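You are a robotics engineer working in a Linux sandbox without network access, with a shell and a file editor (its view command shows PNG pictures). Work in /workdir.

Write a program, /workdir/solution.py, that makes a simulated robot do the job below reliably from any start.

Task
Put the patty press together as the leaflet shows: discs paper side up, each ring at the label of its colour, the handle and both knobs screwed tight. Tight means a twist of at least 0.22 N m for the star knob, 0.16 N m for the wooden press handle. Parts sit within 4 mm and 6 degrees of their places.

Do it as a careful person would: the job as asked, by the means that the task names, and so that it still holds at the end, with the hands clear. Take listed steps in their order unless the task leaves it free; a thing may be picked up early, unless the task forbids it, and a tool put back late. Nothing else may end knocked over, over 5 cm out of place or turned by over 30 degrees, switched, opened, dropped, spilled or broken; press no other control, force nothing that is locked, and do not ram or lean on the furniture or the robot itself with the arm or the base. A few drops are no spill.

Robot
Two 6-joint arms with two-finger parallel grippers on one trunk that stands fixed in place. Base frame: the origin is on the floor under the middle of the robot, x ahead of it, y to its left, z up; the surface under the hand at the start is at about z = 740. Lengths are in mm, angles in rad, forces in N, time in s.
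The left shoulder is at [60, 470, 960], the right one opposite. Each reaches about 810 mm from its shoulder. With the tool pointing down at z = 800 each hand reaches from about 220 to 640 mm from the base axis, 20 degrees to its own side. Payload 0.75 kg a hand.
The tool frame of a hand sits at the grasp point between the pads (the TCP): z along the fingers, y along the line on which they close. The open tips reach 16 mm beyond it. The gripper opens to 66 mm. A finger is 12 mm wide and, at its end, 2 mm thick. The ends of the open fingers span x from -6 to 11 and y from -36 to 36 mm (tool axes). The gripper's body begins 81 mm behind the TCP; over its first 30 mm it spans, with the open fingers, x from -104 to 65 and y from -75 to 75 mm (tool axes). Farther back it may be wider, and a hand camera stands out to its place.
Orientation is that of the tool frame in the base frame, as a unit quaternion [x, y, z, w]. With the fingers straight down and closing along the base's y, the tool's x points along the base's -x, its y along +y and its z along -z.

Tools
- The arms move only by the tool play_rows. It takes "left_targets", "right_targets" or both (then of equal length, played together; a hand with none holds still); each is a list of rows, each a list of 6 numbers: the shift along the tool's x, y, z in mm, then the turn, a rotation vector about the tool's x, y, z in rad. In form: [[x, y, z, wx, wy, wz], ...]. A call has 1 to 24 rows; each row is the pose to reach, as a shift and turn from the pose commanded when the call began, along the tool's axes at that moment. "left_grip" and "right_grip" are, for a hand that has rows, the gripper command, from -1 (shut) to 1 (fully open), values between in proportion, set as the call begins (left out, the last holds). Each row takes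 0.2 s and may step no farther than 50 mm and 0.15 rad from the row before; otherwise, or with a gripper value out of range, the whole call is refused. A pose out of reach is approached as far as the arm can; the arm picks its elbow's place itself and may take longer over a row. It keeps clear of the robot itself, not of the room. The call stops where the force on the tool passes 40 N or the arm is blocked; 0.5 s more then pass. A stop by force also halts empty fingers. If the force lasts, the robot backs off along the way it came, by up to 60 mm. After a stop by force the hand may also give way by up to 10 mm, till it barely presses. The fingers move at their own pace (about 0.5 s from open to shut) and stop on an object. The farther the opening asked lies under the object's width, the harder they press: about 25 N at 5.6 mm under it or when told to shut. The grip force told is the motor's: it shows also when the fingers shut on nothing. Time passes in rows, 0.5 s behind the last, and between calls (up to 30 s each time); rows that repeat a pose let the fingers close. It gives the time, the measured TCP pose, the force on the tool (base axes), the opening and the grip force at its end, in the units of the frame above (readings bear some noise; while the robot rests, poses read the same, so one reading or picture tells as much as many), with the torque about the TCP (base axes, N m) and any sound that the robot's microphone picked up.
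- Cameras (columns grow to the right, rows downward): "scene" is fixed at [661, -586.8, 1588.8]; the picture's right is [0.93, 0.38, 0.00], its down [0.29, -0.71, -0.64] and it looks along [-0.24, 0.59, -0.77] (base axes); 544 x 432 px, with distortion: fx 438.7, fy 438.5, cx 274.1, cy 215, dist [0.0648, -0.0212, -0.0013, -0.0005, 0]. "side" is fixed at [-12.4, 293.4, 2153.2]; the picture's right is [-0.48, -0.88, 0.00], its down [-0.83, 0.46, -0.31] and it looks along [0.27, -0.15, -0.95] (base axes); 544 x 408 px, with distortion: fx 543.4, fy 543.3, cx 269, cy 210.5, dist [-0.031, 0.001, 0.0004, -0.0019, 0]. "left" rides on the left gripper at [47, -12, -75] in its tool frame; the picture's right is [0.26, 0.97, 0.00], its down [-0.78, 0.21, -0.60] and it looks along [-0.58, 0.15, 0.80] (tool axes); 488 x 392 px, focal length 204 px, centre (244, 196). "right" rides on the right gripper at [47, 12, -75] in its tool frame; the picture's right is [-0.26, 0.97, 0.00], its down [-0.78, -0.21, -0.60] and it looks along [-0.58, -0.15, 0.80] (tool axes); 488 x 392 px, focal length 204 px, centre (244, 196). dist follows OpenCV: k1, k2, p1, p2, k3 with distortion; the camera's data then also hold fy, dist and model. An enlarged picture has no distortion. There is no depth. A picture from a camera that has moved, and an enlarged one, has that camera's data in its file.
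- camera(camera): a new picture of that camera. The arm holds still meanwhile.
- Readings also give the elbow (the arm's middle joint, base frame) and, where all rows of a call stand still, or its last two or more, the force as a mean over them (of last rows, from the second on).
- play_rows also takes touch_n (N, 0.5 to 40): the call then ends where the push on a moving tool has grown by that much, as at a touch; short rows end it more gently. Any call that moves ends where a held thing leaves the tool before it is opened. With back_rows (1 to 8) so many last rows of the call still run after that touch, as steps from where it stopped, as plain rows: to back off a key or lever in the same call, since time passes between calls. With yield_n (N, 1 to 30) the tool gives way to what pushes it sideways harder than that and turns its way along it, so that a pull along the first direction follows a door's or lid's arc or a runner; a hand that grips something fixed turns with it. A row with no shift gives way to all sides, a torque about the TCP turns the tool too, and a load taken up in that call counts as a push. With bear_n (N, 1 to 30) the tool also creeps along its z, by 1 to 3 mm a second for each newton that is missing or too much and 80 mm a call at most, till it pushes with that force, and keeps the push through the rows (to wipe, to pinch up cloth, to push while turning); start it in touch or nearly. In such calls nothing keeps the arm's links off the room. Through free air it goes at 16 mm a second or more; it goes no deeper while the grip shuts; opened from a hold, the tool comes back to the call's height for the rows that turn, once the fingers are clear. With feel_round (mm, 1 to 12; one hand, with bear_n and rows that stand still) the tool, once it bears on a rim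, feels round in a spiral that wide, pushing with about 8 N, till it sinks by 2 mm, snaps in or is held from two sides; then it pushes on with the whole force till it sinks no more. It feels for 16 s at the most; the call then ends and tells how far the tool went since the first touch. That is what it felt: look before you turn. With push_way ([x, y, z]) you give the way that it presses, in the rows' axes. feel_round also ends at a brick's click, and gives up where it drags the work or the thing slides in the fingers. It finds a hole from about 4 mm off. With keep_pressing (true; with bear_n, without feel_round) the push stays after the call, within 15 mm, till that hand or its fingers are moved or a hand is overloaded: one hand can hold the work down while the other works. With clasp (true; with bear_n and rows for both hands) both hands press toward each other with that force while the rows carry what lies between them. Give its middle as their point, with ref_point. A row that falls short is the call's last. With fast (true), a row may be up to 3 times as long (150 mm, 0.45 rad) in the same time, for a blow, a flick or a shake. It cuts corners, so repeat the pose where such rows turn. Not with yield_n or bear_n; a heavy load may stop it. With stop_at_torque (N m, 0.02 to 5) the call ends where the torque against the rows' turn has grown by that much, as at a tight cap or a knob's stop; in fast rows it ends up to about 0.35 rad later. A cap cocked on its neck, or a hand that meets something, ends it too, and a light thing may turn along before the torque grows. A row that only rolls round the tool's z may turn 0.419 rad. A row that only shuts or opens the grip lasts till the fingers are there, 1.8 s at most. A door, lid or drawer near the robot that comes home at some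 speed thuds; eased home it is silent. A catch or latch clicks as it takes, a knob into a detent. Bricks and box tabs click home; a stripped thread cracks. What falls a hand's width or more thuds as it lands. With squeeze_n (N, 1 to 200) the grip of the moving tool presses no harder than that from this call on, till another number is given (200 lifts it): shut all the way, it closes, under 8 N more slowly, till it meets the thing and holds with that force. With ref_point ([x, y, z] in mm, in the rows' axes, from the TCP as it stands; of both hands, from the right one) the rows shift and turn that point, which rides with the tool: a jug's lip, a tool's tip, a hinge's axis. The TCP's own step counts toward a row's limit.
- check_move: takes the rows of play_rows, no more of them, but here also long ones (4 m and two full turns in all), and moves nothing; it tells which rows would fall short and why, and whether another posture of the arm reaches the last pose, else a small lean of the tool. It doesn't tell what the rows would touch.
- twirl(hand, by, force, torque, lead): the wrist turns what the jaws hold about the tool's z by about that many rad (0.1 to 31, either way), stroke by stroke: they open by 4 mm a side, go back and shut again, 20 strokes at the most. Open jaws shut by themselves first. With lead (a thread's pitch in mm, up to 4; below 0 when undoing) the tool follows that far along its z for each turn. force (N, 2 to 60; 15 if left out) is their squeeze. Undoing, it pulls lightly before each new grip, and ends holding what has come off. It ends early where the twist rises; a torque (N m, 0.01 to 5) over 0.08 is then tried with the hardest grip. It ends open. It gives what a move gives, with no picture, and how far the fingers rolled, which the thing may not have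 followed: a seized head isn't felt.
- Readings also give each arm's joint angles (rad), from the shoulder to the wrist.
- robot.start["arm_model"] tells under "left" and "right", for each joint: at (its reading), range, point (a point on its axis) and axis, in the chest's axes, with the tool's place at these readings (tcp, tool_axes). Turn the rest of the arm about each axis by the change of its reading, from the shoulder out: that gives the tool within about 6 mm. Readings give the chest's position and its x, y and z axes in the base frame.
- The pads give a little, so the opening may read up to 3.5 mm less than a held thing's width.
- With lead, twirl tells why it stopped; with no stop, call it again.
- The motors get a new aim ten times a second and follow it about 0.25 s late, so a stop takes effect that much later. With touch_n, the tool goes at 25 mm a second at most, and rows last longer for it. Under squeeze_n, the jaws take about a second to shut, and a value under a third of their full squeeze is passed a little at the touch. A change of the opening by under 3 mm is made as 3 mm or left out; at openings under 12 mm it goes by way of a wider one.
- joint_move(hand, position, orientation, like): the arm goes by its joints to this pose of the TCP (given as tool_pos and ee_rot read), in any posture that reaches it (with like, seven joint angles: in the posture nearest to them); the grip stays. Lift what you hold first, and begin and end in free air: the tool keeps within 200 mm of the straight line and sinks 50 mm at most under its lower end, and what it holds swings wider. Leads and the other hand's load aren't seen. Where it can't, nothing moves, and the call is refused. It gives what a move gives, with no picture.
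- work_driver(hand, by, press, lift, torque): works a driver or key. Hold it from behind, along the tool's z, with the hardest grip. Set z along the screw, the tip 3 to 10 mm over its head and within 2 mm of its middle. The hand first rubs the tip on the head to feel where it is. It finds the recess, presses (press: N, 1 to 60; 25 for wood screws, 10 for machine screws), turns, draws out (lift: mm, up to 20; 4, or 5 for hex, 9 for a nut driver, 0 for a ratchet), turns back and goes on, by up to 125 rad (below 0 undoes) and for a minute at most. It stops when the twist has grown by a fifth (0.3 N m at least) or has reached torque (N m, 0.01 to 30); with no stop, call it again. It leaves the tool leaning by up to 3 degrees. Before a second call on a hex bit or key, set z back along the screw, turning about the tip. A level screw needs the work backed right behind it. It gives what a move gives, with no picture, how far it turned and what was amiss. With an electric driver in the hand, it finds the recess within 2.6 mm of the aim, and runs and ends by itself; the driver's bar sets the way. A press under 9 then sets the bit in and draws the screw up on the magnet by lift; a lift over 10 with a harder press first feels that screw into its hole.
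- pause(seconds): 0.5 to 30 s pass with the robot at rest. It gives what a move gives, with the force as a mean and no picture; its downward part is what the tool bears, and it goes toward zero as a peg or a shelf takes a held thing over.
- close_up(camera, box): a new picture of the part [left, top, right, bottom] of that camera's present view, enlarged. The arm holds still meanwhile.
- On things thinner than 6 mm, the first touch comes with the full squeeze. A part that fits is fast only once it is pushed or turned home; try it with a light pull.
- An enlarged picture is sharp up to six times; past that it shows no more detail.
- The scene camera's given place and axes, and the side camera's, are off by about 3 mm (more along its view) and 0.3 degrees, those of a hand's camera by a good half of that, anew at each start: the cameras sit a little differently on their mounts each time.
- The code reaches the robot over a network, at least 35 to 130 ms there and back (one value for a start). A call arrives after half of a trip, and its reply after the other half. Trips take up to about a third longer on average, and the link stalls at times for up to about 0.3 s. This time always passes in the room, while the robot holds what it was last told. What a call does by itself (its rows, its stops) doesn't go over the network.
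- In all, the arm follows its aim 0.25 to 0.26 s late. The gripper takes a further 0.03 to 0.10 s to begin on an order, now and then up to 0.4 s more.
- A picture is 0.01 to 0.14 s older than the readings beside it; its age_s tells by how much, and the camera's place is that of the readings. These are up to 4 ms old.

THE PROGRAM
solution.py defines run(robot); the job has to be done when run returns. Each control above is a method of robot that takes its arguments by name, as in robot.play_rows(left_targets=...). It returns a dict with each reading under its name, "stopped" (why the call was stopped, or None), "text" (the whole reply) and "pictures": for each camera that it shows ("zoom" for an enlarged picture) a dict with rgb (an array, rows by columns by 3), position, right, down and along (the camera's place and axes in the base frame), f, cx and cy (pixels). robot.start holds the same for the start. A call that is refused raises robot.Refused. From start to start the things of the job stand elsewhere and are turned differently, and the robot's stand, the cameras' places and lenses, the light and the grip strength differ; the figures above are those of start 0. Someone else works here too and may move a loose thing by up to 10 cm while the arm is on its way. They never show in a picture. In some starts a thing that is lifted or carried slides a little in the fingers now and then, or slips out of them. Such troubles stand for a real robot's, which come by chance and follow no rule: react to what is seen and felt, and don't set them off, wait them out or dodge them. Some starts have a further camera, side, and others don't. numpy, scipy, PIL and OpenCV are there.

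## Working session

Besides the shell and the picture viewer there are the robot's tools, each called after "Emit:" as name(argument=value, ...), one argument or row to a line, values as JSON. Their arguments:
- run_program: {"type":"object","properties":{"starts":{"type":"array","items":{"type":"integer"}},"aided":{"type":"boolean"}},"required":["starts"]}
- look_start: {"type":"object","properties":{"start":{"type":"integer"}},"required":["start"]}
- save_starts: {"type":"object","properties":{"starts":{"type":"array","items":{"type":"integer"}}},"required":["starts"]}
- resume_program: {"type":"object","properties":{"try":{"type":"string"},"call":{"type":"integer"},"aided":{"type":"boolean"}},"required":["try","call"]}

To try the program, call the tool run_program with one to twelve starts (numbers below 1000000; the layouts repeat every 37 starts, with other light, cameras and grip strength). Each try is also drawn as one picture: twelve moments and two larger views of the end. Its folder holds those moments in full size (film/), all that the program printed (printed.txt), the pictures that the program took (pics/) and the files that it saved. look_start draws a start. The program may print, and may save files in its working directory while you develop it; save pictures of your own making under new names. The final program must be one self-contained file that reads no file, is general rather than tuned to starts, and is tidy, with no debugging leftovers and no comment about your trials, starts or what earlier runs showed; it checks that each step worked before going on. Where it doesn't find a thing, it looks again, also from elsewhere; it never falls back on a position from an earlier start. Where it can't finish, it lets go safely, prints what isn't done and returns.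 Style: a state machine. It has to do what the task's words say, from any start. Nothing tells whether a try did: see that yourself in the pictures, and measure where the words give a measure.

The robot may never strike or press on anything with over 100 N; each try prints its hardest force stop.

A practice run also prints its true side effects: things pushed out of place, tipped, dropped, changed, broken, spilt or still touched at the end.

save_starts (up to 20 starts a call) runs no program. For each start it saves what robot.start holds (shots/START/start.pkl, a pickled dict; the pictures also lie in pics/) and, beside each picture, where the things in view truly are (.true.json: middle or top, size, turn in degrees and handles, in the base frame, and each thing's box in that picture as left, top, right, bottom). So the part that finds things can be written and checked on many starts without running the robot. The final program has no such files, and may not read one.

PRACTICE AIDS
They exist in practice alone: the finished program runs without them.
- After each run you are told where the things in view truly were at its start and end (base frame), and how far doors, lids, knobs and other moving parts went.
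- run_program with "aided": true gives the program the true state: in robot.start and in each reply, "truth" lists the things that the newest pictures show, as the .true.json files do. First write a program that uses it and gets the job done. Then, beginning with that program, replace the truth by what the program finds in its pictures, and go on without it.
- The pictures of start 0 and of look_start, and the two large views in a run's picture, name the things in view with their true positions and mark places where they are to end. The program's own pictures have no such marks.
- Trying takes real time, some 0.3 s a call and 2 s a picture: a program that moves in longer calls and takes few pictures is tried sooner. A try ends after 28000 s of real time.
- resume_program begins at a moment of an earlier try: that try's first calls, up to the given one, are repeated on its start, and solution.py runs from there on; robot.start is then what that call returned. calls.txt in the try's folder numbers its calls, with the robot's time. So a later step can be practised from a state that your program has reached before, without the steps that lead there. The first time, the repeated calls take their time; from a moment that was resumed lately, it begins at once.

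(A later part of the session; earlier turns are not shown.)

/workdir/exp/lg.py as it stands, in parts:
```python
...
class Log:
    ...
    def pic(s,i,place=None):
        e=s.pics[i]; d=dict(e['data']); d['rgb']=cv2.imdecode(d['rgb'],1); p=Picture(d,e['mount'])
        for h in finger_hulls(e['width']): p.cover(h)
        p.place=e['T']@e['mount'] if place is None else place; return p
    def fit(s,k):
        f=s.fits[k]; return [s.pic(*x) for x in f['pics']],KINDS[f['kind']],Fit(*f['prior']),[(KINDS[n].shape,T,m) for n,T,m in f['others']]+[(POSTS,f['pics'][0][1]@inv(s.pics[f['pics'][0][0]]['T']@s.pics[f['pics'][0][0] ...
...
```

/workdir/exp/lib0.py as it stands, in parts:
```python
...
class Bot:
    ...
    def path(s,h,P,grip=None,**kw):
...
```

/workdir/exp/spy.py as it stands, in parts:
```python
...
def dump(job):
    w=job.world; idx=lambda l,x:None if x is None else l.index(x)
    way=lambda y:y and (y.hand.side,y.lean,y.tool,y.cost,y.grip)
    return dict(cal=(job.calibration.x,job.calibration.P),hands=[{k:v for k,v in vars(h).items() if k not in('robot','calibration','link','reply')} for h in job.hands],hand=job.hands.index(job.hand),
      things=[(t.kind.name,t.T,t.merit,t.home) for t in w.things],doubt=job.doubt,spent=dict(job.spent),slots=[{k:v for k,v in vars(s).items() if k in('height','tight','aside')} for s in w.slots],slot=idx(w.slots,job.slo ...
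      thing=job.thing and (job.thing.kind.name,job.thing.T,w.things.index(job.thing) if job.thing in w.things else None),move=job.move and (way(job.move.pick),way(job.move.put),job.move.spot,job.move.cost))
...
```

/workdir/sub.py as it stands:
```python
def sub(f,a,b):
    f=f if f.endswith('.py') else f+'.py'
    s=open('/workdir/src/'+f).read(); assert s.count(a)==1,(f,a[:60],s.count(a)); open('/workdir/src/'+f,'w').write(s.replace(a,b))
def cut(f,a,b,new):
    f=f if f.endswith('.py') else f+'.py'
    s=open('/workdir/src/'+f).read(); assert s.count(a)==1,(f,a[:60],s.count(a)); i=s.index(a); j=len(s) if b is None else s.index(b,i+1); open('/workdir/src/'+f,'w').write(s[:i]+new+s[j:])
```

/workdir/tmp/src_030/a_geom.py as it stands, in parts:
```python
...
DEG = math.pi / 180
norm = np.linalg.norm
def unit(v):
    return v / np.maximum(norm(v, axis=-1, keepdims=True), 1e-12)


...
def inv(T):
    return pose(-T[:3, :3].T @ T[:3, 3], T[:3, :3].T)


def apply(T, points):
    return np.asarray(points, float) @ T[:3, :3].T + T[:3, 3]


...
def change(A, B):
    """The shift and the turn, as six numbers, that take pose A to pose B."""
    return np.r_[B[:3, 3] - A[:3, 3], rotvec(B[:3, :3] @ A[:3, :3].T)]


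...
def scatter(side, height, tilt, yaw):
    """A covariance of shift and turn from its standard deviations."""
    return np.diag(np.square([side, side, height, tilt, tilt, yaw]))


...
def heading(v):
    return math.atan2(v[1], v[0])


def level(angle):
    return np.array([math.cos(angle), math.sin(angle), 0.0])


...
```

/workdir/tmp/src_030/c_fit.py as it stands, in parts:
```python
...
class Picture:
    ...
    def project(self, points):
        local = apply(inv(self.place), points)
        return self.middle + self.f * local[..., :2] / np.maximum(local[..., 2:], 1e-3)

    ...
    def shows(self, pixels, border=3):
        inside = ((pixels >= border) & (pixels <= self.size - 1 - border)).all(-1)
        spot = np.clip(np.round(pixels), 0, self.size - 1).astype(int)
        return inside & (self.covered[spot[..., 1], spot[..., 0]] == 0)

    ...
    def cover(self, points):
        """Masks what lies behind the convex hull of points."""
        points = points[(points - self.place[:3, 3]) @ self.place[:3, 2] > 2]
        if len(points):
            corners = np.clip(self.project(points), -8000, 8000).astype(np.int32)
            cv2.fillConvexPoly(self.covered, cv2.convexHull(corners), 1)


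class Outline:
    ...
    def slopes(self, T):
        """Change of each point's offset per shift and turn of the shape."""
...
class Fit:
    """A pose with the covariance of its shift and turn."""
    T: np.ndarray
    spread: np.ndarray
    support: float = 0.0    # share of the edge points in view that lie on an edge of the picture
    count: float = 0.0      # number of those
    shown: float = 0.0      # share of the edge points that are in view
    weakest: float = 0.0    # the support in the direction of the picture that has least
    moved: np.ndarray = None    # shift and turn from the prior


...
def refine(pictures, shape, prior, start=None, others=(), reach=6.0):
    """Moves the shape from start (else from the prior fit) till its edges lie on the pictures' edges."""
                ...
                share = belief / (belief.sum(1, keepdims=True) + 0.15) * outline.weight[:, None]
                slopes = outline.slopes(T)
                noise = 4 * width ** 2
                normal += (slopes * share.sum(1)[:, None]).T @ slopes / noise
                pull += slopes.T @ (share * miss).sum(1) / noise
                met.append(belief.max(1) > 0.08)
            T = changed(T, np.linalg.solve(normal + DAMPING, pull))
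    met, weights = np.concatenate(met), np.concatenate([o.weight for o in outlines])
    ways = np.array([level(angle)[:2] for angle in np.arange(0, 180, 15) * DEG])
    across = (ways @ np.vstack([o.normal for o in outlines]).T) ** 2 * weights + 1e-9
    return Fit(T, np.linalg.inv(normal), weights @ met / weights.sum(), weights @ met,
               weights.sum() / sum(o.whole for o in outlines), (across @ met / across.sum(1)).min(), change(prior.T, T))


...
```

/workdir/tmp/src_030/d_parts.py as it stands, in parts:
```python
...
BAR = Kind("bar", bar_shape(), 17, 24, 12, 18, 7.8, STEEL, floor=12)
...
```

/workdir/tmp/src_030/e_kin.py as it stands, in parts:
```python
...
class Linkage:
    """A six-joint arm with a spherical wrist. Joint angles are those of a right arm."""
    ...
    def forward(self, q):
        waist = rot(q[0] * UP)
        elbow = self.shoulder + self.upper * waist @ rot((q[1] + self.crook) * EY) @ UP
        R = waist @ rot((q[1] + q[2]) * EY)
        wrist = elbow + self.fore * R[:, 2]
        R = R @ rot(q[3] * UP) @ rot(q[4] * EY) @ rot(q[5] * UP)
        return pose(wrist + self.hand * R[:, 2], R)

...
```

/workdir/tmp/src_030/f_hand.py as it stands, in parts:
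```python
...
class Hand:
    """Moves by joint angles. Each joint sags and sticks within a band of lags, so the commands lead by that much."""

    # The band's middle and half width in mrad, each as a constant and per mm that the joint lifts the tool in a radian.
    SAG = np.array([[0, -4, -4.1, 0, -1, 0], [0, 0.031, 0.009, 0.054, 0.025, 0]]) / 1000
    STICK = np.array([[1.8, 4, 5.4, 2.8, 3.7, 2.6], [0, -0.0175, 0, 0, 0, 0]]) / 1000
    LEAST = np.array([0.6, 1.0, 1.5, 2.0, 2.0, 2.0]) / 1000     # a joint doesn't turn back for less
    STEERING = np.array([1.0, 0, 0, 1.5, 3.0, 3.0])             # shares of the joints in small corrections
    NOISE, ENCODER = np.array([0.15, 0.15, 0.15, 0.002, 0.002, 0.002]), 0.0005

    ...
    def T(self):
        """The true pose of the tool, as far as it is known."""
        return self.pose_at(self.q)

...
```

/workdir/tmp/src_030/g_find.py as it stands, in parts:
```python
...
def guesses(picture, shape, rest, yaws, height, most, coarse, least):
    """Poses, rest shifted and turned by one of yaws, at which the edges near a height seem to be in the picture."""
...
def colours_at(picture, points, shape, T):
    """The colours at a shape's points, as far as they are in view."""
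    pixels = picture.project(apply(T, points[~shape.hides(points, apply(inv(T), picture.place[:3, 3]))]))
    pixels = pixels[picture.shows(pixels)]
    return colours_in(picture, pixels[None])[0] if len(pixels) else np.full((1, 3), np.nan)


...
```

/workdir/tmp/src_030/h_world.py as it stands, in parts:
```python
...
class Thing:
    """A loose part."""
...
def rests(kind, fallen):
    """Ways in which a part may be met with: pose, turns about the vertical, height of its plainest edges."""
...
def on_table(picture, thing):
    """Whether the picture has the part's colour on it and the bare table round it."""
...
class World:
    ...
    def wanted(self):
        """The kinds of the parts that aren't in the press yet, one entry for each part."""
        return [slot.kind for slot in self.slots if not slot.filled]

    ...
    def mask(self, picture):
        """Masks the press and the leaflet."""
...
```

```bash
cd /workdir && cat > exp/t71.py <<'E'
from lg import *
import glob,os
# true moves of things that were not in a hand
for run in sorted(glob.glob('runs/028_*')+glob.glob('runs/030_*')):
    L=Log(os.path.basename(run)); last={}; out=[]
    snaps=sorted(L.d['snaps']); held={}
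    tags=[(m['n'],m.get('load')) for m in L.d['moves'] if m.get('load')]
    for p in L.pics:
        for t in p['truth'] or []:
            key=t.get('id',t['name']); c=np.array(t['centre'])
            if key in last and norm(c-last[key][1])>15:
                n0=last[key][0]
                if not any(n0-12<=n<=p['n']+3 and all(w in t['name'].split() for w in k.split()) for n,k in tags): out.append((t['name'],n0,p['n'],p['tag'],np.round(c-last[key][1]).tolist()))
            last[key]=(p['n'],c)
    print(run,out[:6])
print(L.pics[30]['truth'][:3])
E
./py exp/t71.py | cut -c1-400
```

```text
runs/028_start10 [('lifter disc', 10, 10, 'survey ', [26.0, 87.0, 0.0]), ('press follower', 10, 10, 'survey ', [-7.0, 116.0, 0.0]), ('lifter disc', 10, 10, 'survey ', [41.0, 98.0, 0.0]), ('press follower', 10, 10, 'survey ', [189.0, -21.0, 0.0]), ('stop sleeve', 10, 10, 'survey ', [-135.0, -291.0, 0.0]), ('press spring', 10, 10, 'survey ', [16.0, -60.0, 0.0])]
runs/028_start11 [('lifter disc', 9, 9, 'survey ', [26.0, 71.0, 0.0]), ('press follower', 9, 9, 'survey ', [139.0, -9.0, 0.0]), ('lifter disc', 9, 9, 'survey ', [-106.0, 21.0, 0.0]), ('press follower', 9, 9, 'survey ', [-148.0, 137.0, 0.0]), ('stop sleeve', 9, 9, 'survey ', [-47.0, 96.0, 0.0]), ('press spring', 9, 9, 'survey ', [-143.0, -313.0, 0.0])]
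runs/028_start12 [('lifter disc', 9, 9, 'survey ', [34.0, 142.0, 0.0]), ('press follower', 9, 9, 'survey ', [171.0, 110.0, 0.0]), ('lifter disc', 9, 9, 'survey ', [-63.0, 85.0, 0.0]), ('press follower', 9, 9, 'survey ', [-101.0, -10.0, 0.0]), ('stop sleeve', 9, 9, 'survey ', [157.0, 188.0, 0.0]), ('press spring', 9, 9, 'survey ', [84.0, -298.0, 0.0])]
runs/028_start13 [('lifter disc', 9, 9, 'survey ', [-63.0, 89.0, 0.0]), ('press follower', 9, 9, 'survey ', [76.0, -32.0, 0.0]), ('lifter disc', 9, 9, 'survey ', [70.0, -7.0, 0.0]), ('press follower', 9, 9, 'survey ', [64.0, 104.0, 0.0]), ('stop sleeve', 9, 9, 'survey ', [69.0, 3.0, 0.0]), ('press spring', 9, 9, 'survey ', [60.0, 74.0, 0.0])]
runs/028_start14 [('lifter disc', 9, 9, 'survey ', [21.0, 118.0, 0.0]), ('press follower', 9, 9, 'survey ', [93.0, 101.0, 0.0]), ('lifter disc', 9, 9, 'survey ', [-31.0, 94.0, 0.0]), ('press follower', 9, 9, 'survey ', [-89.0, -22.0, 0.0]), ('stop sleeve', 9, 9, 'survey ', [-95.0, -135.0, 0.0]), ('press spring', 9, 9, 'survey ', [-105.0, 9.0, 0.0])]
runs/028_start15 [('lifter disc', 10, 10, 'survey ', [-17.0, 70.0, 0.0]), ('press follower', 10, 10, 'survey ', [195.0, 253.0, 0.0]), ('lifter disc', 10, 10, 'survey ', [-70.0, 24.0, 0.0]), ('press follower', 10, 10, 'survey ', [-56.0, -103.0, 0.0]), ('stop sleeve', 10, 10, 'survey ', [-49.0, 50.0, 0.0]), ('press spring', 10, 10, 'survey ', [-68.0, 44.0, 0.0])]
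runs/028_start16 [('lifter disc', 9, 9, 'survey ', [105.0, 102.0, 0.0]), ('press follower', 9, 9, 'survey ', [6.0, 163.0, 0.0]), ('lifter disc', 9, 9, 'survey ', [-31.0, 92.0, 0.0]), ('press follower', 9, 9, 'survey ', [-221.0, 150.0, 0.0]), ('stop sleeve', 9, 9, 'survey ', [-156.0, -160.0, 0.0]), ('press spring', 9, 9, 'survey ', [-166.0, -303.0, 0.0])]
runs/028_start3 [('lifter disc', 10, 10, 'survey ', [-22.0, 91.0, 0.0]), ('press follower', 10, 10, 'survey ', [-152.0, 54.0, 0.0]), ('lifter disc', 10, 10, 'survey ', [-1.0, 85.0, 0.0]), ('press follower', 10, 10, 'survey ', [87.0, 37.0, 0.0]), ('stop sleeve', 10, 10, 'survey ', [54.0, 27.0, 0.0]), ('press spring', 10, 10, 'survey ', [282.0, -143.0, 0.0])]
runs/028_start4 [('lifter disc', 9, 9, 'survey ', [-23.0, 89.0, 0.0]), ('press follower', 9, 9, 'survey ', [-210.0, -103.0, 0.0]), ('lifter disc', 9, 9, 'survey ', [-21.0, 107.0, 0.0]), ('press follower', 9, 9, 'survey ', [151.0, 207.0, 0.0]), ('stop sleeve', 9, 9, 'survey ', [-176.0, -40.0, 0.0]), ('press spring', 9, 9, 'survey ', [47.0, 19.0, 0.0])]
runs/028_start5 [('lifter disc', 9, 9, 'survey ', [31.0, 80.0, 0.0]), ('press follower', 9, 9, 'survey ', [249.0, 119.0, 0.0]), ('lifter disc', 9, 9, 'survey ', [-67.0, 91.0, 0.0]), ('press follower', 9, 9, 'survey ', [53.0, 143.0, 0.0]), ('stop sleeve', 9, 9, 'survey ', [-49.0, 1.0, 0.0]), ('press spring', 9, 9, 'survey ', [-34.0, -56.0, 0.0])]
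runs/028_start6 [('lifter disc', 10, 10, 'survey ', [-36.0, 106.0, 0.0]), ('press follower', 10, 10, 'survey ', [-96.0, -30.0, 0.0]), ('lifter disc', 10, 10, 'survey ', [-15.0, 152.0, 0.0]), ('press follower', 10, 10, 'survey ', [-5.0, 148.0, 0.0]), ('stop sleeve', 10, 10, 'survey ', [-168.0, -255.0, 0.0]), ('press spring', 10, 10, 'survey ', [-10.0, 47.0, 0.0])]
runs/028_start9 [('lifter disc', 10, 10, 'survey ', [-46.0, 86.0, 0.0]), ('press follower', 10, 10, 'survey ', [278.0, -189.0, 0.0]), ('lifter disc', 10, 10, 'survey ', [102.0, 150.0, 0.0]), ('press follower', 10, 10, 'survey ', [107.0, 141.0, 0.0]), ('stop sleeve', 10, 10, 'survey ', [45.0, 93.0, 0.0]), ('press spring', 10, 10, 'survey ', [91.0, -106.0, 0.0])]
runs/030_start0 [('lifter disc', 12, 12, 'survey ', [-10.0, 83.0, 0.0]), ('press follower', 12, 12, 'survey ', [133.0, 38.0, 0.0]), ('lifter disc', 12, 12, 'survey ', [23.0, 120.0, 0.0]), ('press follower', 12, 12, 'survey ', [-20.0, 95.0, 0.0]), ('stop sleeve', 12, 12, 'survey ', [1.0, 109.0, 0.0]), ('press spring', 12, 12, 'survey ', [-233.0, 65.0, 0.0])]
runs/030_start1 [('lifter disc', 12, 12, 'survey ', [-9.0, 88.0, 0.0]), ('press follower', 12, 12, 'survey ', [-164.0, 65.0, 0.0]), ('lifter disc', 12, 12, 'survey ', [19.0, 80.0, 0.0]), ('press follower', 12, 12, 'survey ', [33.0, -77.0, 0.0]), ('stop sleeve', 12, 12, 'survey ', [58.0, 3.0, 0.0]), ('press spring', 12, 12, 'survey ', [-317.0, 308.0, 0.0])]
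runs/030_start10 [('lifter disc', 12, 12, 'survey ', [26.0, 87.0, 0.0]), ('press follower', 12, 12, 'survey ', [-7.0, 116.0, 0.0]), ('lifter disc', 12, 12, 'survey ', [41.0, 98.0, 0.0]), ('press follower', 12, 12, 'survey ', [189.0, -21.0, 0.0]), ('stop sleeve', 12, 12, 'survey ', [-135.0, -291.0, 0.0]), ('press spring', 12, 12, 'survey ', [16.0, -60.0, 0.0])]
runs/030_start14 [('lifter disc', 12, 12, 'survey ', [21.0, 118.0, 0.0]), ('press follower', 12, 12, 'survey ', [93.0, 101.0, 0.0]), ('lifter disc', 12, 12, 'survey ', [-31.0, 94.0, 0.0]), ('press follower', 12, 12, 'survey ', [-89.0, -22.0, 0.0]), ('stop sleeve', 12, 12, 'survey ', [-95.0, -135.0, 0.0]), ('press spring', 12, 12, 'survey ', [-105.0, 9.0, 0.0])]
runs/030_start15 [('lifter disc', 12, 12, 'survey ', [-17.0, 70.0, 0.0]), ('press follower', 12, 12, 'survey ', [195.0, 253.0, 0.0]), ('lifter disc', 12, 12, 'survey ', [-70.0, 24.0, 0.0]), ('press follower', 12, 12, 'survey ', [-56.0, -103.0, 0.0]), ('stop sleeve', 12, 12, 'survey ', [-49.0, 50.0, 0.0]), ('press spring', 12, 12, 'survey ', [-68.0, 44.0, 0.0])]
runs/030_start17 [('lifter disc', 12, 12, 'survey ', [-67.0, 100.0, 0.0]), ('press follower', 12, 12, 'survey ', [-275.0, -118.0, 0.0]), ('lifter disc', 12, 12, 'survey ', [25.0, 151.0, 0.0]), ('press follower', 12, 12, 'survey ', [107.0, 100.0, 0.0]), ('stop sleeve', 12, 12, 'survey ', [63.0, -10.0, 0.0]), ('press spring', 12, 12, 'survey ', [-155.0, 294.0, 0.0])]
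runs/030_start18 [('lifter disc', 12, 12, 'survey ', [6.0, 83.0, 0.0]), ('press follower', 12, 12, 'survey ', [-267.0, 57.0, 0.0]), ('lifter disc', 12, 12, 'survey ', [20.0, 108.0, 0.0]), ('press follower', 12, 12, 'survey ', [423.0, -23.0, 0.0]), ('stop sleeve', 12, 12, 'survey ', [-108.0, 132.0, 0.0]), ('press spring', 12, 12, 'survey ', [-6.0, -225.0, 0.0])]
runs/030_start19 [('lifter disc', 12, 12, 'survey ', [21.0, 85.0, 0.0]), ('press follower', 12, 12, 'survey ', [108.0, 90.0, 0.0]), ('lifter disc', 12, 12, 'survey ', [83.0, 107.0, 0.0]), ('press follower', 12, 12, 'survey ', [33.0, 131.0, 0.0]), ('stop sleeve', 12, 12, 'survey ', [14.0, -70.0, 0.0]), ('press spring', 12, 12, 'survey ', [-25.0, 94.0, 0.0])]
runs/030_start2 [('lifter disc', 12, 12, 'survey ', [100.0, -7.0, 0.0]), ('press follower', 12, 12, 'survey ', [100.0, 13.0, 0.0]), ('lifter disc', 12, 12, 'survey ', [-23.0, 128.0, 0.0]), ('press follower', 12, 12, 'survey ', [-140.0, 105.0, 0.0]), ('stop sleeve', 12, 12, 'survey ', [78.0, -73.0, 0.0]), ('press spring', 12, 12, 'survey ', [22.0, 197.0, 0.0])]
runs/030_start3 [('lifter disc', 12, 12, 'survey ', [-22.0, 91.0, 0.0]), ('press follower', 12, 12, 'survey ', [-152.0, 54.0, 0.0]), ('lifter disc', 12, 12, 'survey ', [-1.0, 85.0, 0.0]), ('press follower', 12, 12, 'survey ', [87.0, 37.0, 0.0]), ('stop sleeve', 12, 12, 'survey ', [54.0, 27.0, 0.0]), ('press spring', 12, 12, 'survey ', [282.0, -143.0, 0.0])]
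runs/030_start7 [('lifter disc', 12, 12, 'survey ', [-51.0, 97.0, 0.0]), ('press follower', 12, 12, 'survey ', [141.0, 65.0, 0.0]), ('lifter disc', 12, 12, 'survey ', [43.0, 85.0, 0.0]), ('press follower', 12, 12, 'survey ', [29.0, 95.0, 0.0]), ('stop sleeve', 12, 12, 'survey ', [-268.0, -376.0, 0.0]), ('press spring', 12, 12, 'survey ', [121.0, -61.0, 0.0])]
runs/030_start8 [('lifter disc', 12, 12, 'survey ', [-42.0, 82.0, 0.0]), ('press follower', 12, 12, 'survey ', [-160.0, -101.0, 0.0]), ('lifter disc', 12, 12, 'survey ', [-73.0, 90.0, 0.0]), ('press follower', 12, 12, 'survey ', [111.0, 16.0, 0.0]), ('stop sleeve', 12, 12, 'survey ', [-160.0, -48.0, 0.0]), ('press spring', 12, 12, 'survey ', [-105.0, 219.0, 0.0])]
[{'name': 'patty press base', 'centre': [456.0, -97.0, 797.0], 'size': [320.0, 96.0, 114.0], 'yaw': 80.0, 'tilt': 0, 'foot_top_z': [740.0, 854.0]}, {'name': 'lifter disc', 'centre': [403.0, 131.0, 744.0], 'size': [50.0, 50.0, 9.0], 'yaw': -64.0, 'tilt': 0, 'foot_top_z': [740.0, 749.0]}, {'name': 'red mould ring', 'centre': [396.0, 309.0, 753.0], 'size': [59.0, 59.0, 26.0], 'yaw': 138.0, 'tilt': 0,
```

```bash
cd /workdir && B=6 A=2 N=45 ./brief 030_start15 030_start14 | cut -c1-150; cat > exp/t72.py <<'E'
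from lg import *
L=Log(sys.argv[1]); a,b=int(sys.argv[2]),int(sys.argv[3])
link={s:Linkage(L.d['start'],s) for s in('left','right')}
for m in L.d['moves']:
    if a<=m['n']<=b:
        k=link[m['side']]; T=k.forward(m['q']); C=k.forward(m['commands'][-1])
        print(m['n'],m['by'],m['by2'],T[:3,3],'lag',change(T,C)[:3],'F',m['F'],'dq',(m['q']-m['q0'])*1000,'dc',(m['commands'][-1]-m['c0'])*1000)
E
./py exp/t72.py 030_start0 628 643 | cut -c1-220
```

```text
== runs/030_start15
   fit96 track_base base sup 0.00 n 0 [0. 0. 0. 0. 0. 0.]
[544] grasp yellow ring t=606 cpu=57 real=683
      come_down_to 6 calls [ 0.9  0.5  1.2  0.3 -0.2 -0.3]
   fit97 locate yellow ring sup 0.89 n 270 [ 0.1 -0.7  0.2 -0.2  0.  -0. ]
      at [496.5  73.7 740. ] [-275.    82.8  -14. ] err [-3.5  5.8  0. ] tilt 0
      lower 8 calls [-2.1 -1.5 -8.3 -0.4  0.3 -0. ] [-275.9   85.2   11.3] 1.5 0.3 3.0 1.6 2.5 
   TROUBLE the fingers don't get down beside the yellow ring
[559] recover yellow ring t=620 cpu=57 real=692
   fit98 track_base base sup 0.00 n 0 [0. 0. 0. 0. 0. 0.]
[2237] finish knob on the  t=2679 cpu=145 real=4012
== runs/030_start14
   fit179 track_base base sup 0.46 n 42 [ -4.5 -10.2  -1.4  -1.2   0.4  -0.8]
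      base err [1.8 0.1 0. ] tilt 0 | held 
   fit180 see_held handle sup 0.93 n 75 [ 0.   0.2 -0.   0.   0.  -0. ]
      held [25.5 -0.2 32.9] w 34.0 
   fit181 track_base base sup 0.97 n 17 [-0.3 -0.2 -0.2 -0.   0.  -0. ]
      base err [1.8 0.1 0. ] tilt 0 | held 
   TROUBLE the base is hidden from the camera
[1131] recover handle t=1184 cpu=86 real=1355
[1132] carry handle t=1186 cpu=86 real=1356
[2670] finish knob on the  t=2928 cpu=140 real=4578
629 anchor steer [ 384.26 -110.65  808.56] lag [ 1.49 -7.36 27.93] F [ 4.5 -8.9 -5.5] dq [-0.37  0.29  0.19 -0.05  1.09 -0.  ] dc [  0.   -31.15   0.     0.     0.    -5.2 ]
630 anchor steer [ 381.7  -108.2   802.65] lag [ 1.71 -7.95 29.73] F [ 11.2 -19.9  -6.1] dq [ -1.47  -3.    25.05   0.02 -16.93  -3.03] dc [ -0.98  -5.6   24.25  -3.14 -16.02  -4.57]
631 anchor steer [ 381.27 -108.25  802.87] lag [ 0.08 -4.12  8.71] F [-3.6  6.8  2.8] dq [ 0.03 -2.72  5.45 -2.91 -5.23  0.02] dc [ 0.   31.15  0.    0.    0.    0.  ]
632 anchor steer [ 380.37 -106.98  796.55] lag [ 1.21 -5.93 11.03] F [-5.  12.1  2.9] dq [-0.27  9.49  0.14 -0.03 -0.06 -1.97] dc [  0.     6.99   1.26  -0.   -11.39  -0.24]
633 anchor steer [ 381.41 -110.23  800.09] lag [ 3.66 -4.07 11.66] F [-8.4 16.4  1.5] dq [  0.23   1.05 -10.26  -5.88  -3.93   2.07] dc [  3.6    0.   -10.81   0.     0.     0.  ]
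634 anchor steer [ 382.25 -111.69  796.31] lag [ 4.6  -4.52 11.49] F [-7.8 14.8  3.4] dq [  0.15   9.98  -4.38  -0.03 -12.05  -4.  ] dc [  1.12  10.83  -3.49  -0.   -18.94  -0.45]
635 anchor lower [ 382.77 -111.82  796.59] lag [ 2.57 -5.49 19.42] F [-2.4  0.7 -2.1] dq [-0.55 -0.12  0.05  5.89 -1.98 -3.05] dc [ -1.98 -13.31  -1.6   -4.7   12.7    3.67]
636 anchor steer [ 382.   -111.42  794.94] lag [ 3.7  -4.05 18.97] F [  6.7 -12.3  -2.1] dq [ 0.46  0.02  5.44 -5.9  -4.59  5.03] dc [1.8  0.   5.43 0.   0.   2.6 ]
637 anchor steer [ 381.02 -109.14  791.86] lag [ 4.02 -3.3  17.71] F [  5.3 -10.   -3.1] dq [-0.38 -0.71  9.46  3.78 -0.23  4.89] dc [ 1.32  0.09 11.02 -0.    0.04  4.36]
638 anchor steer [ 380.42 -108.54  790.6 ] lag [ 3.74 -2.34  8.97] F [-1.8  1.2  2.9] dq [ 0.37  0.46  2.44 -3.79  0.21  4.06] dc [ 0.   15.59  0.    0.   -3.71  0.  ]
639 anchor steer [ 381.03 -108.43  787.24] lag [ 3.84 -2.36  8.32] F [-3.1  3.3  3.8] dq [ 0.97  6.14 -0.04 -0.19 -7.11 -0.03] dc [ 1.06  7.1   0.44  0.   -8.88  0.73]
640 anchor steer [ 380.82 -107.04  780.18] lag [ 4.76 -4.13 11.39] F [-7.8 13.   3.9] dq [ 0.74 11.25 -0.03  0.05 -3.75  2.01] dc [  0.74   7.66   0.13   0.   -11.55   0.4 ]
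641 anchor steer [ 381.86 -109.06  783.07] lag [ 3.37 -5.74 12.64] F [-8.3 14.8  2.8] dq [-0.08  0.04 -7.64  0.03 -0.54 -8.95] dc [ -3.6    0.   -10.81   2.84   0.    -5.2 ]
642 anchor steer [ 383.96 -111.42  781.42] lag [ 2.55 -5.31 11.23] F [-6.3 11.4  3.9] dq [  0.1    7.04  -2.58   5.94 -20.66 -11.09] dc [ -0.83  10.12  -5.97   6.6  -13.6  -12.61]
643 anchor recover [ 384.6  -111.4   781.92] lag [ 2.65 -6.03 19.22] F [ 4.  -7.6 -0.5] dq [-0.06 -0.36 -0.52  5.01 -0.34 -3.  ] dc [  1.15 -16.45   6.87  -3.6   -1.     2.59]
```

```bash
cd /workdir && cat > tmp/ed.py <<'E'
from sub import *
sub('c_fit','''    weakest: float = 0.0    # the support in the direction of the picture that has least
''','''    weakest: float = 0.0    # the support among the points that pin it in the level direction that has least
''')
sub('c_fit','''    ways = np.array([level(angle)[:2] for angle in np.arange(0, 180, 15) * DEG])
    across = (ways @ np.vstack([o.normal for o in outlines]).T) ** 2 * weights + 1e-9
    return Fit(T, np.linalg.inv(normal), weights @ met / weights.sum(), weights @ met,
               weights.sum() / sum(o.whole for o in outlines), (across @ met / across.sum(1)).min(), change(prior.T, T))
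''','''    pins = unit(np.vstack([o.slopes(T)[:, :2] for o in outlines]))
    shares = np.linalg.eigvals(np.linalg.solve((pins.T * weights) @ pins + np.eye(2), (pins.T * weights * met) @ pins))
    return Fit(T, np.linalg.inv(normal), weights @ met / weights.sum(), weights @ met,
               weights.sum() / sum(o.whole for o in outlines), shares.real.min(), change(prior.T, T))
''')
E
./py tmp/ed.py && cat > exp/t73.py <<'E'
from lg import *
import glob,os
from multiprocessing import Pool
def one(run):
    L=Log(run); out=[]
    for k,f in enumerate(L.fits):
        if f['by']=='confirmed' or (f['kind']=='bar' and f['by']!='see_held'):
            if f['support']<0.45: continue
            ps,kind,prior,others,_=L.fit(k)
            if f['by']=='confirmed': others=()
            r=refine(ps,kind.shape,prior,f['T'],others,2.5)
            tr=[t for t in L.pics[f['pics'][0][0]]['truth'] or [] if all(w in t['name'].split() for w in kind.name.split())]
            m=apply(r.T,(0,0,kind.height/2)); e=min([norm(np.array(t['centre'])-m) for t in tr],default=999)
            out.append((kind.name,f['by'],run,k,r.support,r.weakest,r.shown,e,r.T[2,2]))
    return out
if __name__=='__main__':
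    runs=[os.path.basename(r) for r in sorted(glob.glob('runs/030_*'))]
    rows=sum(Pool(2).map(one,runs),[])
    pickle.dump(rows,open('tmp/t73.pkl','wb'))
    for key in sorted({r[:2] for r in rows}):
        good=np.array([r[4:7] for r in rows if r[:2]==key and r[7]<20]); bad=[r for r in rows if r[:2]==key and r[7]>=20]
        if len(good): print(key,len(good),'sup',np.percentile(good[:,0],[0,10,50]),'weak',np.percentile(good[:,1],[0,10,50]))
        print('     bad',[(r[2][9:],r[3],round(float(r[4]),2),round(float(r[5]),2),int(r[7])) for r in sorted(bad,key=lambda r:-r[4])[:7]])
E
./py exp/t73.py | cut -c1-260
```

```text
('bar', 'confirmed') 21 sup [0.74 0.82 0.99] weak [0.29 0.57 0.96]
     bad [('8', 161, 0.8, 0.11, 52), ('7', 15, 0.79, 0.17, 26), ('17', 10, 0.76, 0.45, 30), ('18', 12, 0.75, 0.47, 136), ('10', 10, 0.73, 0.25, 30), ('1', 12, 0.63, 0.28, 251), ('0', 12, 0.62, 0.39, 263)]
('bar', 'locate') 22 sup [0.87 0.94 0.97] weak [0.72 0.84 0.91]
     bad [('8', 159, 0.79, 0.16, 30)]
('bar', 'track_stud') 11 sup [0.74 0.93 0.94] weak [0.71 0.72 0.88]
     bad []
('disc', 'confirmed') 36 sup [0.93 0.95 0.98] weak [0.9  0.93 0.96]
     bad []
('follower', 'confirmed') 40 sup [0.62 0.81 0.95] weak [0.53 0.76 0.93]
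     bad []
('green ring', 'confirmed') 12 sup [0.9  0.91 0.96] weak [0.85 0.88 0.95]
     bad []
     bad [('18', 22, 0.94, 0.89, 999), ('14', 21, 0.93, 0.9, 999), ('15', 17, 0.93, 0.9, 999), ('1', 20, 0.93, 0.9, 999), ('3', 21, 0.93, 0.86, 999), ('10', 22, 0.91, 0.8, 999), ('17', 11, 0.9, 0.77, 999)]
('knob', 'confirmed') 13 sup [0.67 0.76 0.82] weak [0.65 0.69 0.79]
     bad [('18', 14, 0.88, 0.85, 75), ('14', 10, 0.83, 0.81, 127), ('0', 23, 0.81, 0.79, 155), ('15', 24, 0.81, 0.78, 104), ('7', 19, 0.81, 0.77, 92), ('19', 22, 0.79, 0.76, 81), ('10', 16, 0.78, 0.72, 181)]
('red ring', 'confirmed') 13 sup [0.83 0.89 0.91] weak [0.81 0.85 0.88]
     bad []
('sleeve', 'confirmed') 26 sup [0.53 0.88 0.91] weak [0.42 0.78 0.85]
     bad []
('spring', 'confirmed') 30 sup [0.45 0.63 0.84] weak [0.37 0.58 0.82]
     bad [('1', 25, 0.62, 0.53, 20)]
('yellow ring', 'confirmed') 15 sup [0.87 0.89 0.92] weak [0.83 0.83 0.88]
     bad []
```

```bash
cd /workdir && ls -t exp | head -30; cat exp/bench.py | head -60; grep -l "scan\|sightings" exp/*.py
```

```text
t73.py
t72.py
t71.py
t70.py
spy.py
t69.py
t68.py
t67.py
t66.py
t65.py
t64.py
t63.py
t62.py
t61.py
bench.py
t60.py
t59.py
t58.py
t57.py
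lg.py
t56.py
t55.py
t54.py
t53.py
t52.py
t51.py
t50.py
t49.py
t48.py
t47.py
from lg import *
W=pickle.load(open('tmp/worlds.pkl','rb'))
def world(n):
    d=W[n]
    class R: start=d['start']
    job=Job(R); w=job.world; job.calibration.put_base(d['base'],1,.01); w.has_base=True; w.leaflet.T=d['leaflet']; w.ground.outline=d['outline']
    w.things=[Thing(KINDS[k],T) for k,T in d['things']]; return job
def advance(job,kind):
    w=job.world
    for s in w.slots:
        if s.kind is kind: return s
        s.height=s.seat; w.things=[t for t in w.things if t.kind is not s.kind]
def samples(n,kind,count,rng,strip=True):
    job=world(n); w=job.world; room=w.room(); out=[]; B=job.calibration.base[:3,3]
    rim=np.array([level(a) for a in np.arange(0,6.28,.3)])
    for _ in range(4000):
        p=np.array([B[0]+rng.uniform(40,190),B[1]+rng.uniform(-260,260),740])
        r=27 if kind is HANDLE else kind.radius
        if room.clearance(np.vstack([p+(r+4)*rim,p]),0)>=22 and p[0]<w.leaflet.T[0,3]+40 and p[0]<660:
            out.append(upright((*p[:2],0),rng.uniform(0,6.28))@(lying(kind) if kind is HANDLE else pose((0,0,740))))
            if len(out)==count: break
    return out
exp/t25.py
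exp/t27.py
```

```bash
cd /workdir && cat > exp/t74.py <<'E'
from lg import *
import glob,os
from multiprocessing import Pool
def one(run):
    L=Log(run); out=[]
    for k,f in enumerate(L.fits):
        if f['by']=='locate' and f['support']>=0.5:
            ps,kind,prior,others,_=L.fit(k)
            r=refine(ps,kind.shape,prior,f['T'],others,2.5)
            out.append((kind.name,L.pics[f['pics'][0][0]]['tag'].split()[0],run,k,r.support,r.weakest,r.count,kind.sure))
    return out
if __name__=='__main__':
    runs=[os.path.basename(r) for r in sorted(glob.glob('runs/030_*'))]
    rows=sum(Pool(2).map(one,runs),[])
    for key in sorted({r[:2] for r in rows}):
        g=np.array([r[4:8] for r in rows if r[:2]==key])
        print(key,len(g),'sup',np.percentile(g[:,0],[0,5,50]),'weak',np.percentile(g[:,1],[0,5,50]),'n',np.percentile(g[:,2],[0,5,50]).astype(int),g[0,3])
E
./py exp/t74.py | cut -c1-200
```

```text
('bar', 'grasp') 12 sup [0.79 0.83 0.96] weak [0.16 0.47 0.87] n [116 129 184] 0.62
('bar', 'verify') 11 sup [0.97 0.97 0.98] weak [0.83 0.86 0.92] n [191 192 289] 0.62
('disc', 'grasp') 42 sup [0.92 0.95 0.98] weak [0.86 0.91 0.96] n [144 144 168] 0.62
('disc', 'verify') 35 sup [0.92 0.93 0.97] weak [0.87 0.88 0.94] n [144 144 176] 0.62
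('follower', 'grasp') 42 sup [0.85 0.91 0.95] weak [0.81 0.87 0.93] n [138 141 187] 0.62
('follower', 'verify') 33 sup [0.93 0.94 0.97] weak [0.87 0.9  0.94] n [ 92 106 133] 0.62
('green ring', 'grasp') 19 sup [0.82 0.83 0.91] weak [0.78 0.78 0.87] n [251 252 282] 0.62
('green ring', 'verify') 11 sup [0.84 0.85 0.97] weak [0.78 0.78 0.96] n [216 216 244] 0.62
('handle', 'grasp') 18 sup [0.87 0.88 0.92] weak [0.75 0.76 0.83] n [79 80 94] 0.62
('handle', 'screw') 192 sup [0.72 0.85 0.91] weak [0.52 0.66 0.73] n [36 37 83] 0.62
('handle', 'verify') 11 sup [0.83 0.84 0.88] weak [0.67 0.68 0.73] n [38 38 62] 0.62
('knob', 'grasp') 32 sup [0.59 0.68 0.75] weak [0.55 0.62 0.71] n [110 121 138] 0.55
('knob', 'screw') 464 sup [0.57 0.61 0.69] weak [0.48 0.55 0.64] n [ 96 102 118] 0.55
('knob', 'verify') 22 sup [0.64 0.65 0.78] weak [0.57 0.58 0.74] n [118 120 145] 0.55
('red ring', 'grasp') 13 sup [0.86 0.87 0.94] weak [0.82 0.83 0.92] n [258 264 286] 0.62
('red ring', 'verify') 11 sup [0.87 0.87 0.99] weak [0.82 0.83 0.97] n [210 213 242] 0.62
('sleeve', 'grasp') 30 sup [0.65 0.74 0.84] weak [0.57 0.6  0.73] n [111 127 144] 0.62
('sleeve', 'verify') 22 sup [0.76 0.76 0.85] weak [0.43 0.62 0.7 ] n [106 110 124] 0.62
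('spring', 'grasp') 27 sup [0.67 0.7  0.79] weak [0.64 0.66 0.75] n [140 155 179] 0.52
('spring', 'verify') 22 sup [0.76 0.77 0.84] weak [0.72 0.74 0.8 ] n [139 142 150] 0.52
('yellow ring', 'grasp') 13 sup [0.89 0.89 0.9 ] weak [0.82 0.84 0.87] n [270 270 275] 0.62
('yellow ring', 'verify') 11 sup [0.85 0.87 0.96] weak [0.77 0.79 0.94] n [214 223 244] 0.62
```

```bash
cd /workdir && cat > exp/t75.py <<'E'
from lg import *
import glob,os
from multiprocessing import Pool
def one(run):
    L=Log(run); out=[]; bars=[]; snaps=sorted(L.d['snaps'])
    for i,e in enumerate(L.pics):
        tag=e['tag'].split()[0]
        if e['data']['f']>210 or tag not in('approach','carry','recover','search','survey') : continue
        n=max(s for s in snaps if s<e['n'])
        if tag=='survey':
            if e['n']<45: continue
            n=snaps[1]
        job=L.job(n); w=job.world; p=L.pic(i); job.calibration.x[36:39]=e['base'][0,3],e['base'][1,3],heading(e['base'][:,0])
        if tag=='carry' and job.move.spot is None: continue
        if job.held is not None and tag=='carry': p.cover(apply(e['T']@job.held,job.thing.kind.skin))
        w.mask(p)
        def err(kind,m): return min([norm(np.array(t['centre'])-m) for t in e['truth'] or [] if all(x in t['name'].split() for x in kind.name.split())],default=-1)
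        for t in w.things:
            vis=p.shows(p.project(apply(t.T,t.kind.skin))).mean()
            if vis<0.2: continue
            c=colours_at(p,t.kind.skin,t.kind.shape,t.T); lo,hi=np.array(t.kind.looks).T
            own=((c>lo)&(c<hi)).all(1); tab=(np.abs(c[:,1:])<(0.13,0.07)).all(1)&(c[:,0]<0.55)&(c[:,0]>-1.0)
            out.append((t.kind.name,run,i,tag,vis,(tab&~own).mean(),own.mean(),err(t.kind,t.middle),p.f/norm(t.middle-p.place[:3,3])))
        if BAR in w.wanted():
            for rest,yaws,height in rests(BAR,False):
                for T in [T for T in guesses(p,BAR.far,rest,yaws,height,30,2.0,0.2) if on_table(p,Thing(BAR,T))][:6]:
                    fit=refine([p],BAR.far,Fit(T,scatter(3,2,0.01,0.08)),None,(),8)
                    if fit.support>0.6 and on_table(p,Thing(BAR,fit.T)): bars.append((run,i,tag,fit.support,fit.weakest,fit.shown,err(BAR,Thing(BAR,fit.T).middle)))
    return out,bars
if __name__=='__main__':
    runs=[os.path.basename(r) for r in sorted(glob.glob('runs/030_*'))]
    res=Pool(2).map(one,runs); pickle.dump(res,open('tmp/t75.pkl','wb'))
    rows=sum((r[0] for r in res),[]); bars=sum((r[1] for r in res),[])
    for key in sorted({r[0] for r in rows}):
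        g=[r for r in rows if r[0]==key and r[7]<22 and r[4]>0.35]
        print(key,len(g),[(r[1][9:],r[2],*np.round(r[4:],2).tolist()) for r in sorted(g,key=lambda r:-r[5])[:3]])
        print('    moved',[(r[1][9:],r[2],*np.round(r[4:8],2).tolist()) for r in rows if r[0]==key and 22<=r[7]<105 and key in('bar','red ring')][:12])
    b=np.array([r[3:] for r in bars])
    for lo,hi in((0,12),(12,25),(25,1000)):
        g=b[(b[:,3]>=lo)&(b[:,3]<hi)]; print(lo,len(g),'sup',np.percentile(g[:,0],[5,25,50,95,100]),'weak',np.percentile(g[:,1],[5,25,50,95,100]),'shown',np.percentile(g[:,2],[5,25,50,95]))
E
time ./py exp/t75.py | cut -c1-420
```

```text
bar 119 [('2', 37, 0.45, 0.36, 0.63, 4.45, 0.77), ('18', 54, 1.0, 0.33, 0.67, 4.66, 0.53), ('8', 25, 0.37, 0.32, 0.68, 4.95, 0.46)]
    moved [('0', 143, 0.91, 1.0, 0.0, 58.39), ('14', 103, 0.62, 0.63, 0.35, 97.17), ('14', 112, 0.84, 0.49, 0.51, 97.17), ('17', 140, 0.92, 0.37, 0.61, 64.97), ('19', 44, 1.0, 0.96, 0.02, 61.67), ('8', 159, 0.57, 0.17, 0.83, 30.75), ('8', 161, 0.55, 0.14, 0.86, 30.65)]
disc 215 [('14', 9, 0.59, 0.39, 0.44, 2.66, 0.64), ('14', 36, 0.59, 0.35, 0.45, 2.66, 0.64), ('18', 31, 0.39, 0.35, 0.39, 10.02, 0.51)]
    moved []
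follower 360 [('3', 92, 0.39, 0.49, 0.51, 6.77, 0.91), ('10', 50, 0.63, 0.48, 0.52, 6.99, 0.66), ('14', 94, 0.48, 0.46, 0.52, 4.44, 0.55)]
    moved []
green ring 127 [('17', 62, 0.5, 0.57, 0.35, 9.45, 1.11), ('14', 55, 0.48, 0.51, 0.42, 1.62, 1.01), ('17', 80, 1.0, 0.51, 0.34, 9.45, 1.3)]
    moved []
handle 113 [('18', 168, 1.0, 0.49, 0.45, -1.0, 1.29), ('3', 10, 1.0, 0.37, 0.4, -1.0, 0.54), ('14', 136, 0.37, 0.36, 0.24, -1.0, 1.06)]
    moved []
knob 118 [('18', 54, 1.0, 0.28, 0.62, 3.5, 0.31), ('14', 175, 0.96, 0.24, 0.66, 2.31, 0.89), ('14', 183, 1.0, 0.22, 0.73, 2.31, 0.87)]
    moved []
red ring 97 [('10', 17, 1.0, 0.26, 0.57, 8.8, 0.34), ('3', 63, 1.0, 0.25, 0.69, 5.42, 1.29), ('10', 44, 1.0, 0.24, 0.55, 8.8, 0.5)]
    moved [('8', 69, 1.0, 0.92, 0.0, 61.25), ('8', 72, 1.0, 0.98, 0.0, 61.25)]
sleeve 156 [('10', 146, 1.0, 0.42, 0.51, 4.66, 0.55), ('18', 54, 1.0, 0.36, 0.41, 4.51, 0.37), ('3', 127, 1.0, 0.32, 0.47, 2.53, 0.48)]
    moved []
spring 222 [('10', 155, 1.0, 0.99, 0.01, 16.22, 0.86), ('10', 23, 1.0, 0.75, 0.25, 16.22, 0.58), ('3', 10, 1.0, 0.71, 0.28, 17.64, 0.45)]
    moved []
yellow ring 119 [('19', 86, 0.37, 0.51, 0.37, 5.43, 1.11), ('15', 103, 1.0, 0.49, 0.28, 8.61, 1.34), ('19', 67, 0.45, 0.37, 0.36, 9.3, 1.09)]
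    moved []
0 166 sup [0.8  0.98 0.99 1.   1.  ] weak [0.43 0.89 0.95 0.98 0.99] shown [0.24 0.38 0.51 0.95]
12 91 sup [0.66 0.72 0.77 0.91 1.  ] weak [0.04 0.2  0.31 0.53 0.93] shown [0.32 0.48 0.61 0.99]
25 456 sup [0.61 0.66 0.72 0.88 1.  ] weak [0.   0.2  0.32 0.6  0.81] shown [0.29 0.41 0.54 1.  ]
real	1m30.730s
user	2m41.260s
sys	0m0.326s
```

```bash
cd /workdir && grep -B5 -A2 "TROUBLE.*left the tool" runs/02[5-9]*/notes.txt runs/030*/notes.txt | cut -c1-170; grep -h -A6 "set_down" runs/030*/notes.txt | grep " lower " | sed 's/.*calls \[//; s/\].*//' | awk '{print $3}' | sort -n | tr '\n' ' '; echo; grep -h "slid?" -B1 runs/030*/notes.txt runs/028*/notes.txt | grep -A1 "see_held" | awk '/see_held/{k=$3; s=$5} /slid/{if ($3>s+0.1) print k,s,$0}' | cut -c1-120
```

```text
runs/028_start4/notes.txt-   fit339 locate knob sup 0.67 n 115 [ 0.1 -0.  -0.2  0.   0.1  0.5]
runs/028_start4/notes.txt-      at [512.6 127.5 842.1] [-136.3   -0.2   88.1] err [206.6 349.5 102.1] tilt 0
runs/028_start4/notes.txt-      circle 2 calls 120 [-139.    -0.9  105.8] Mz -0.14 w 51.2
runs/028_start4/notes.txt-      lower 4 calls [-0.  -0.8  2.  -0.   0.1  0.2] [-137.8    0.1  102. ] 1.7 0.8 
runs/028_start4/notes.txt-   STOP 2172 stopped in row 24 (left hand): the held thing left the tool; the commanded pose is now the measured one
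runs/028_start4/notes.txt:   TROUBLE stopped in row 24 (left hand): the held thing left the tool; the commanded pose is now the measured one
runs/028_start4/notes.txt-[2173] recover knob on the  t=2489 cpu=166 real=3989
runs/028_start4/notes.txt-   fit340 track_base base sup 0.72 n 206 [-6.3  3.5 -2.2  0.3  1.5  1.3]
--
runs/028_start4/notes.txt-   fit423 locate knob sup 0.72 n 133 [-5.5  0.8  0.4 -0.2 -0.5 38.3]
runs/028_start4/notes.txt-      at [506.5 130.5 843.2] [-137.3   -0.9   89.2] err [200.3 352.5 103.2] tilt 0
runs/028_start4/notes.txt-      come_down_to 11 calls [ 2.8 -0.1  0.2 -0.  -0.3 -0.2]
runs/028_start4/notes.txt-      lower 5 calls [-0.1 -0.5  0.9 -0.2 -0.3  0.2] [-137.4    0.1  104.4] 0.3 0.4 0.5 
runs/028_start4/notes.txt-   STOP 2313 stopped in row 1 (left hand): the held thing left the tool; the commanded pose is now the measured one
runs/028_start4/notes.txt:   TROUBLE stopped in row 1 (left hand): the held thing left the tool; the commanded pose is now the measured one
runs/028_start4/notes.txt-[2314] recover knob on the  t=2639 cpu=175 real=4179
runs/028_start4/notes.txt-   fit424 track_base base sup 0.55 n 136 [-4.5  1.9 -3.2  0.3  0.6 -0. ]
--
runs/028_start4/notes.txt-   fit539 locate knob sup 0.69 n 126 [-4.6 -0.8 -0.5 -0.4 -1.6 41. ]
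runs/028_start4/notes.txt-      at [ 526.3 -135.8  842.1] [136.9  -1.8  88.1] err [8.1 1.1 0.1] tilt 0
runs/028_start4/notes.txt-      come_down_to 10 calls [ 3.   0.7 -0.2  0.2 -0.9  0.1]
runs/028_start4/notes.txt-      lower 3 calls [ 0.1 -0.2  0.7 -0.2  0.3  0.1] [136.8  -0.  103.4] 0.3 0.3 0.2 
runs/028_start4/notes.txt-   STOP 2924 stopped in row 13 (right hand): the held thing left the tool; the commanded pose is now the measured one
runs/028_start4/notes.txt:   TROUBLE stopped in row 13 (right hand): the held thing left the tool; the commanded pose is now the measured one
runs/028_start4/notes.txt-[2925] recover knob on the  t=3378 cpu=192 real=6335
runs/028_start4/notes.txt-   fit540 track_base base sup 0.00 n 0 [0. 0. 0. 0. 0. 0.]
-12.6 -2.3 -2.2 -2.2 -2.1 -1.7 -1.7 -1.5 -1.5 -1.4 -1.4 -1.3 -1.2 -1.2 -1.2 -1.2 -1.2 -1.1 -1. -0.9 -0.9 -0.7 -0.7 -0.7 -0.6 -0.6 -0.6 -0.6 -0.6 -0.6 -0.6 -0.6 -0.5 -0.5 -0.5 -0.4 -0.4 -0.4 -0.4 -0.4 -0.3 -0.3 -0.3 -0.3 -0.3 -0.3 -0.3 -0.2 -0.2 -0.2 -0.1 -0.1 0.2 0.2 0.2 
green sup    slid? sup 0.81 n 213 [ 0.7 -0.1  0.1  0.2  0.1  0. ]
yellow sup    slid? sup 0.89 n 221 [ 1.9  0.   3.  -0.1 -0.6 -0. ]
follower 0.41    slid? sup 0.62 n 71 [-4.6 -0.7  7.  -0.1  3.9  0.3]
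follower 0.41    slid? sup 0.64 n 74 [-5.  -0.6  7.3 -0.   3.6  0.4]
follower 0.71    slid? sup 0.93 n 121 [-3.2  0.5  2.7 -0.1 -3.6  0.2]
green sup    slid? sup 0.79 n 173 [ 0.   0.  -0.  -0.   0.1  0. ]
green sup    slid? sup 0.79 n 205 [ 0.1 -0.1  0.3  0.1  0.   0.3]
green sup    slid? sup 0.82 n 212 [ 0.   0.  -0.   0.1  0.1  0.4]
disc 0.64    slid? sup 0.99 n 131 [-3.5  0.1  4.  -0.2 -4.   0.2]
red sup    slid? sup 0.64 n 149 [ 2.3  0.1  3.8 -0.  -4.3 -0.3]
yellow sup    slid? sup 0.81 n 178 [ 0.  -0.   0.   0.1  0.1 -0.1]
green sup    slid? sup 0.80 n 211 [ 0.3  0.2 -0.  -0.1 -0.  -0. ]
red sup    slid? sup 0.80 n 212 [-0.   0.2 -0.  -0.2 -0.1  0. ]
spring 0.37    slid? sup 0.60 n 76 [ 2.3  2.4 -1.6 -0.2  5.9 -1.2]
follower 0.48    slid? sup 0.93 n 118 [-2.9  0.2  3.8 -0.4  0.6 -0.1]
knob 0.40    slid? sup 0.72 n 103 [ 0.3  0.   6.2 -0.1  1.7 -0.3]
follower 0.28    slid? sup 0.95 n 158 [ 3.1  0.1 12.8 -0.2 -0.1  0.3]
```

```bash
cd /workdir && grep -B14 "TROUBLE the base is hidden" runs/030_start{0,8,14}/notes.txt | grep "track_base\|plan" | cut -c1-130; ./py exp/lg.py 030_start0 159 161 163 030_start8 290 292 294 030_start14 177 179 181
```

```text
runs/030_start0/notes.txt-   fit159 track_base base sup 1.00 n 18 [-0.5  0.5 -0.2  0.   0.1  0.1]
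runs/030_start0/notes.txt-   fit161 track_base base sup 0.00 n 0 [0. 0. 0. 0. 0. 0.]
runs/030_start0/notes.txt-   fit163 track_base base sup 0.92 n 16 [-0.6  0.6 -0.1  0.1  0.1  0.1]
runs/030_start8/notes.txt-   fit290 track_base base sup 1.00 n 11 [-0.3 -0.8 -0.4 -0.1  0.1  0. ]
runs/030_start8/notes.txt-   fit292 track_base base sup 1.00 n 13 [-0.4 -1.3 -1.  -0.2  0.1 -0.1]
runs/030_start8/notes.txt-   fit294 track_base base sup 1.00 n 9 [ 0.6  1.2  0.6  0.2 -0.1 -0.1]
runs/030_start14/notes.txt-   fit179 track_base base sup 0.46 n 42 [ -4.5 -10.2  -1.4  -1.2   0.4  -0.8]
runs/030_start14/notes.txt-   fit181 track_base base sup 0.97 n 17 [-0.3 -0.2 -0.2 -0.   0.  -0. ]
```

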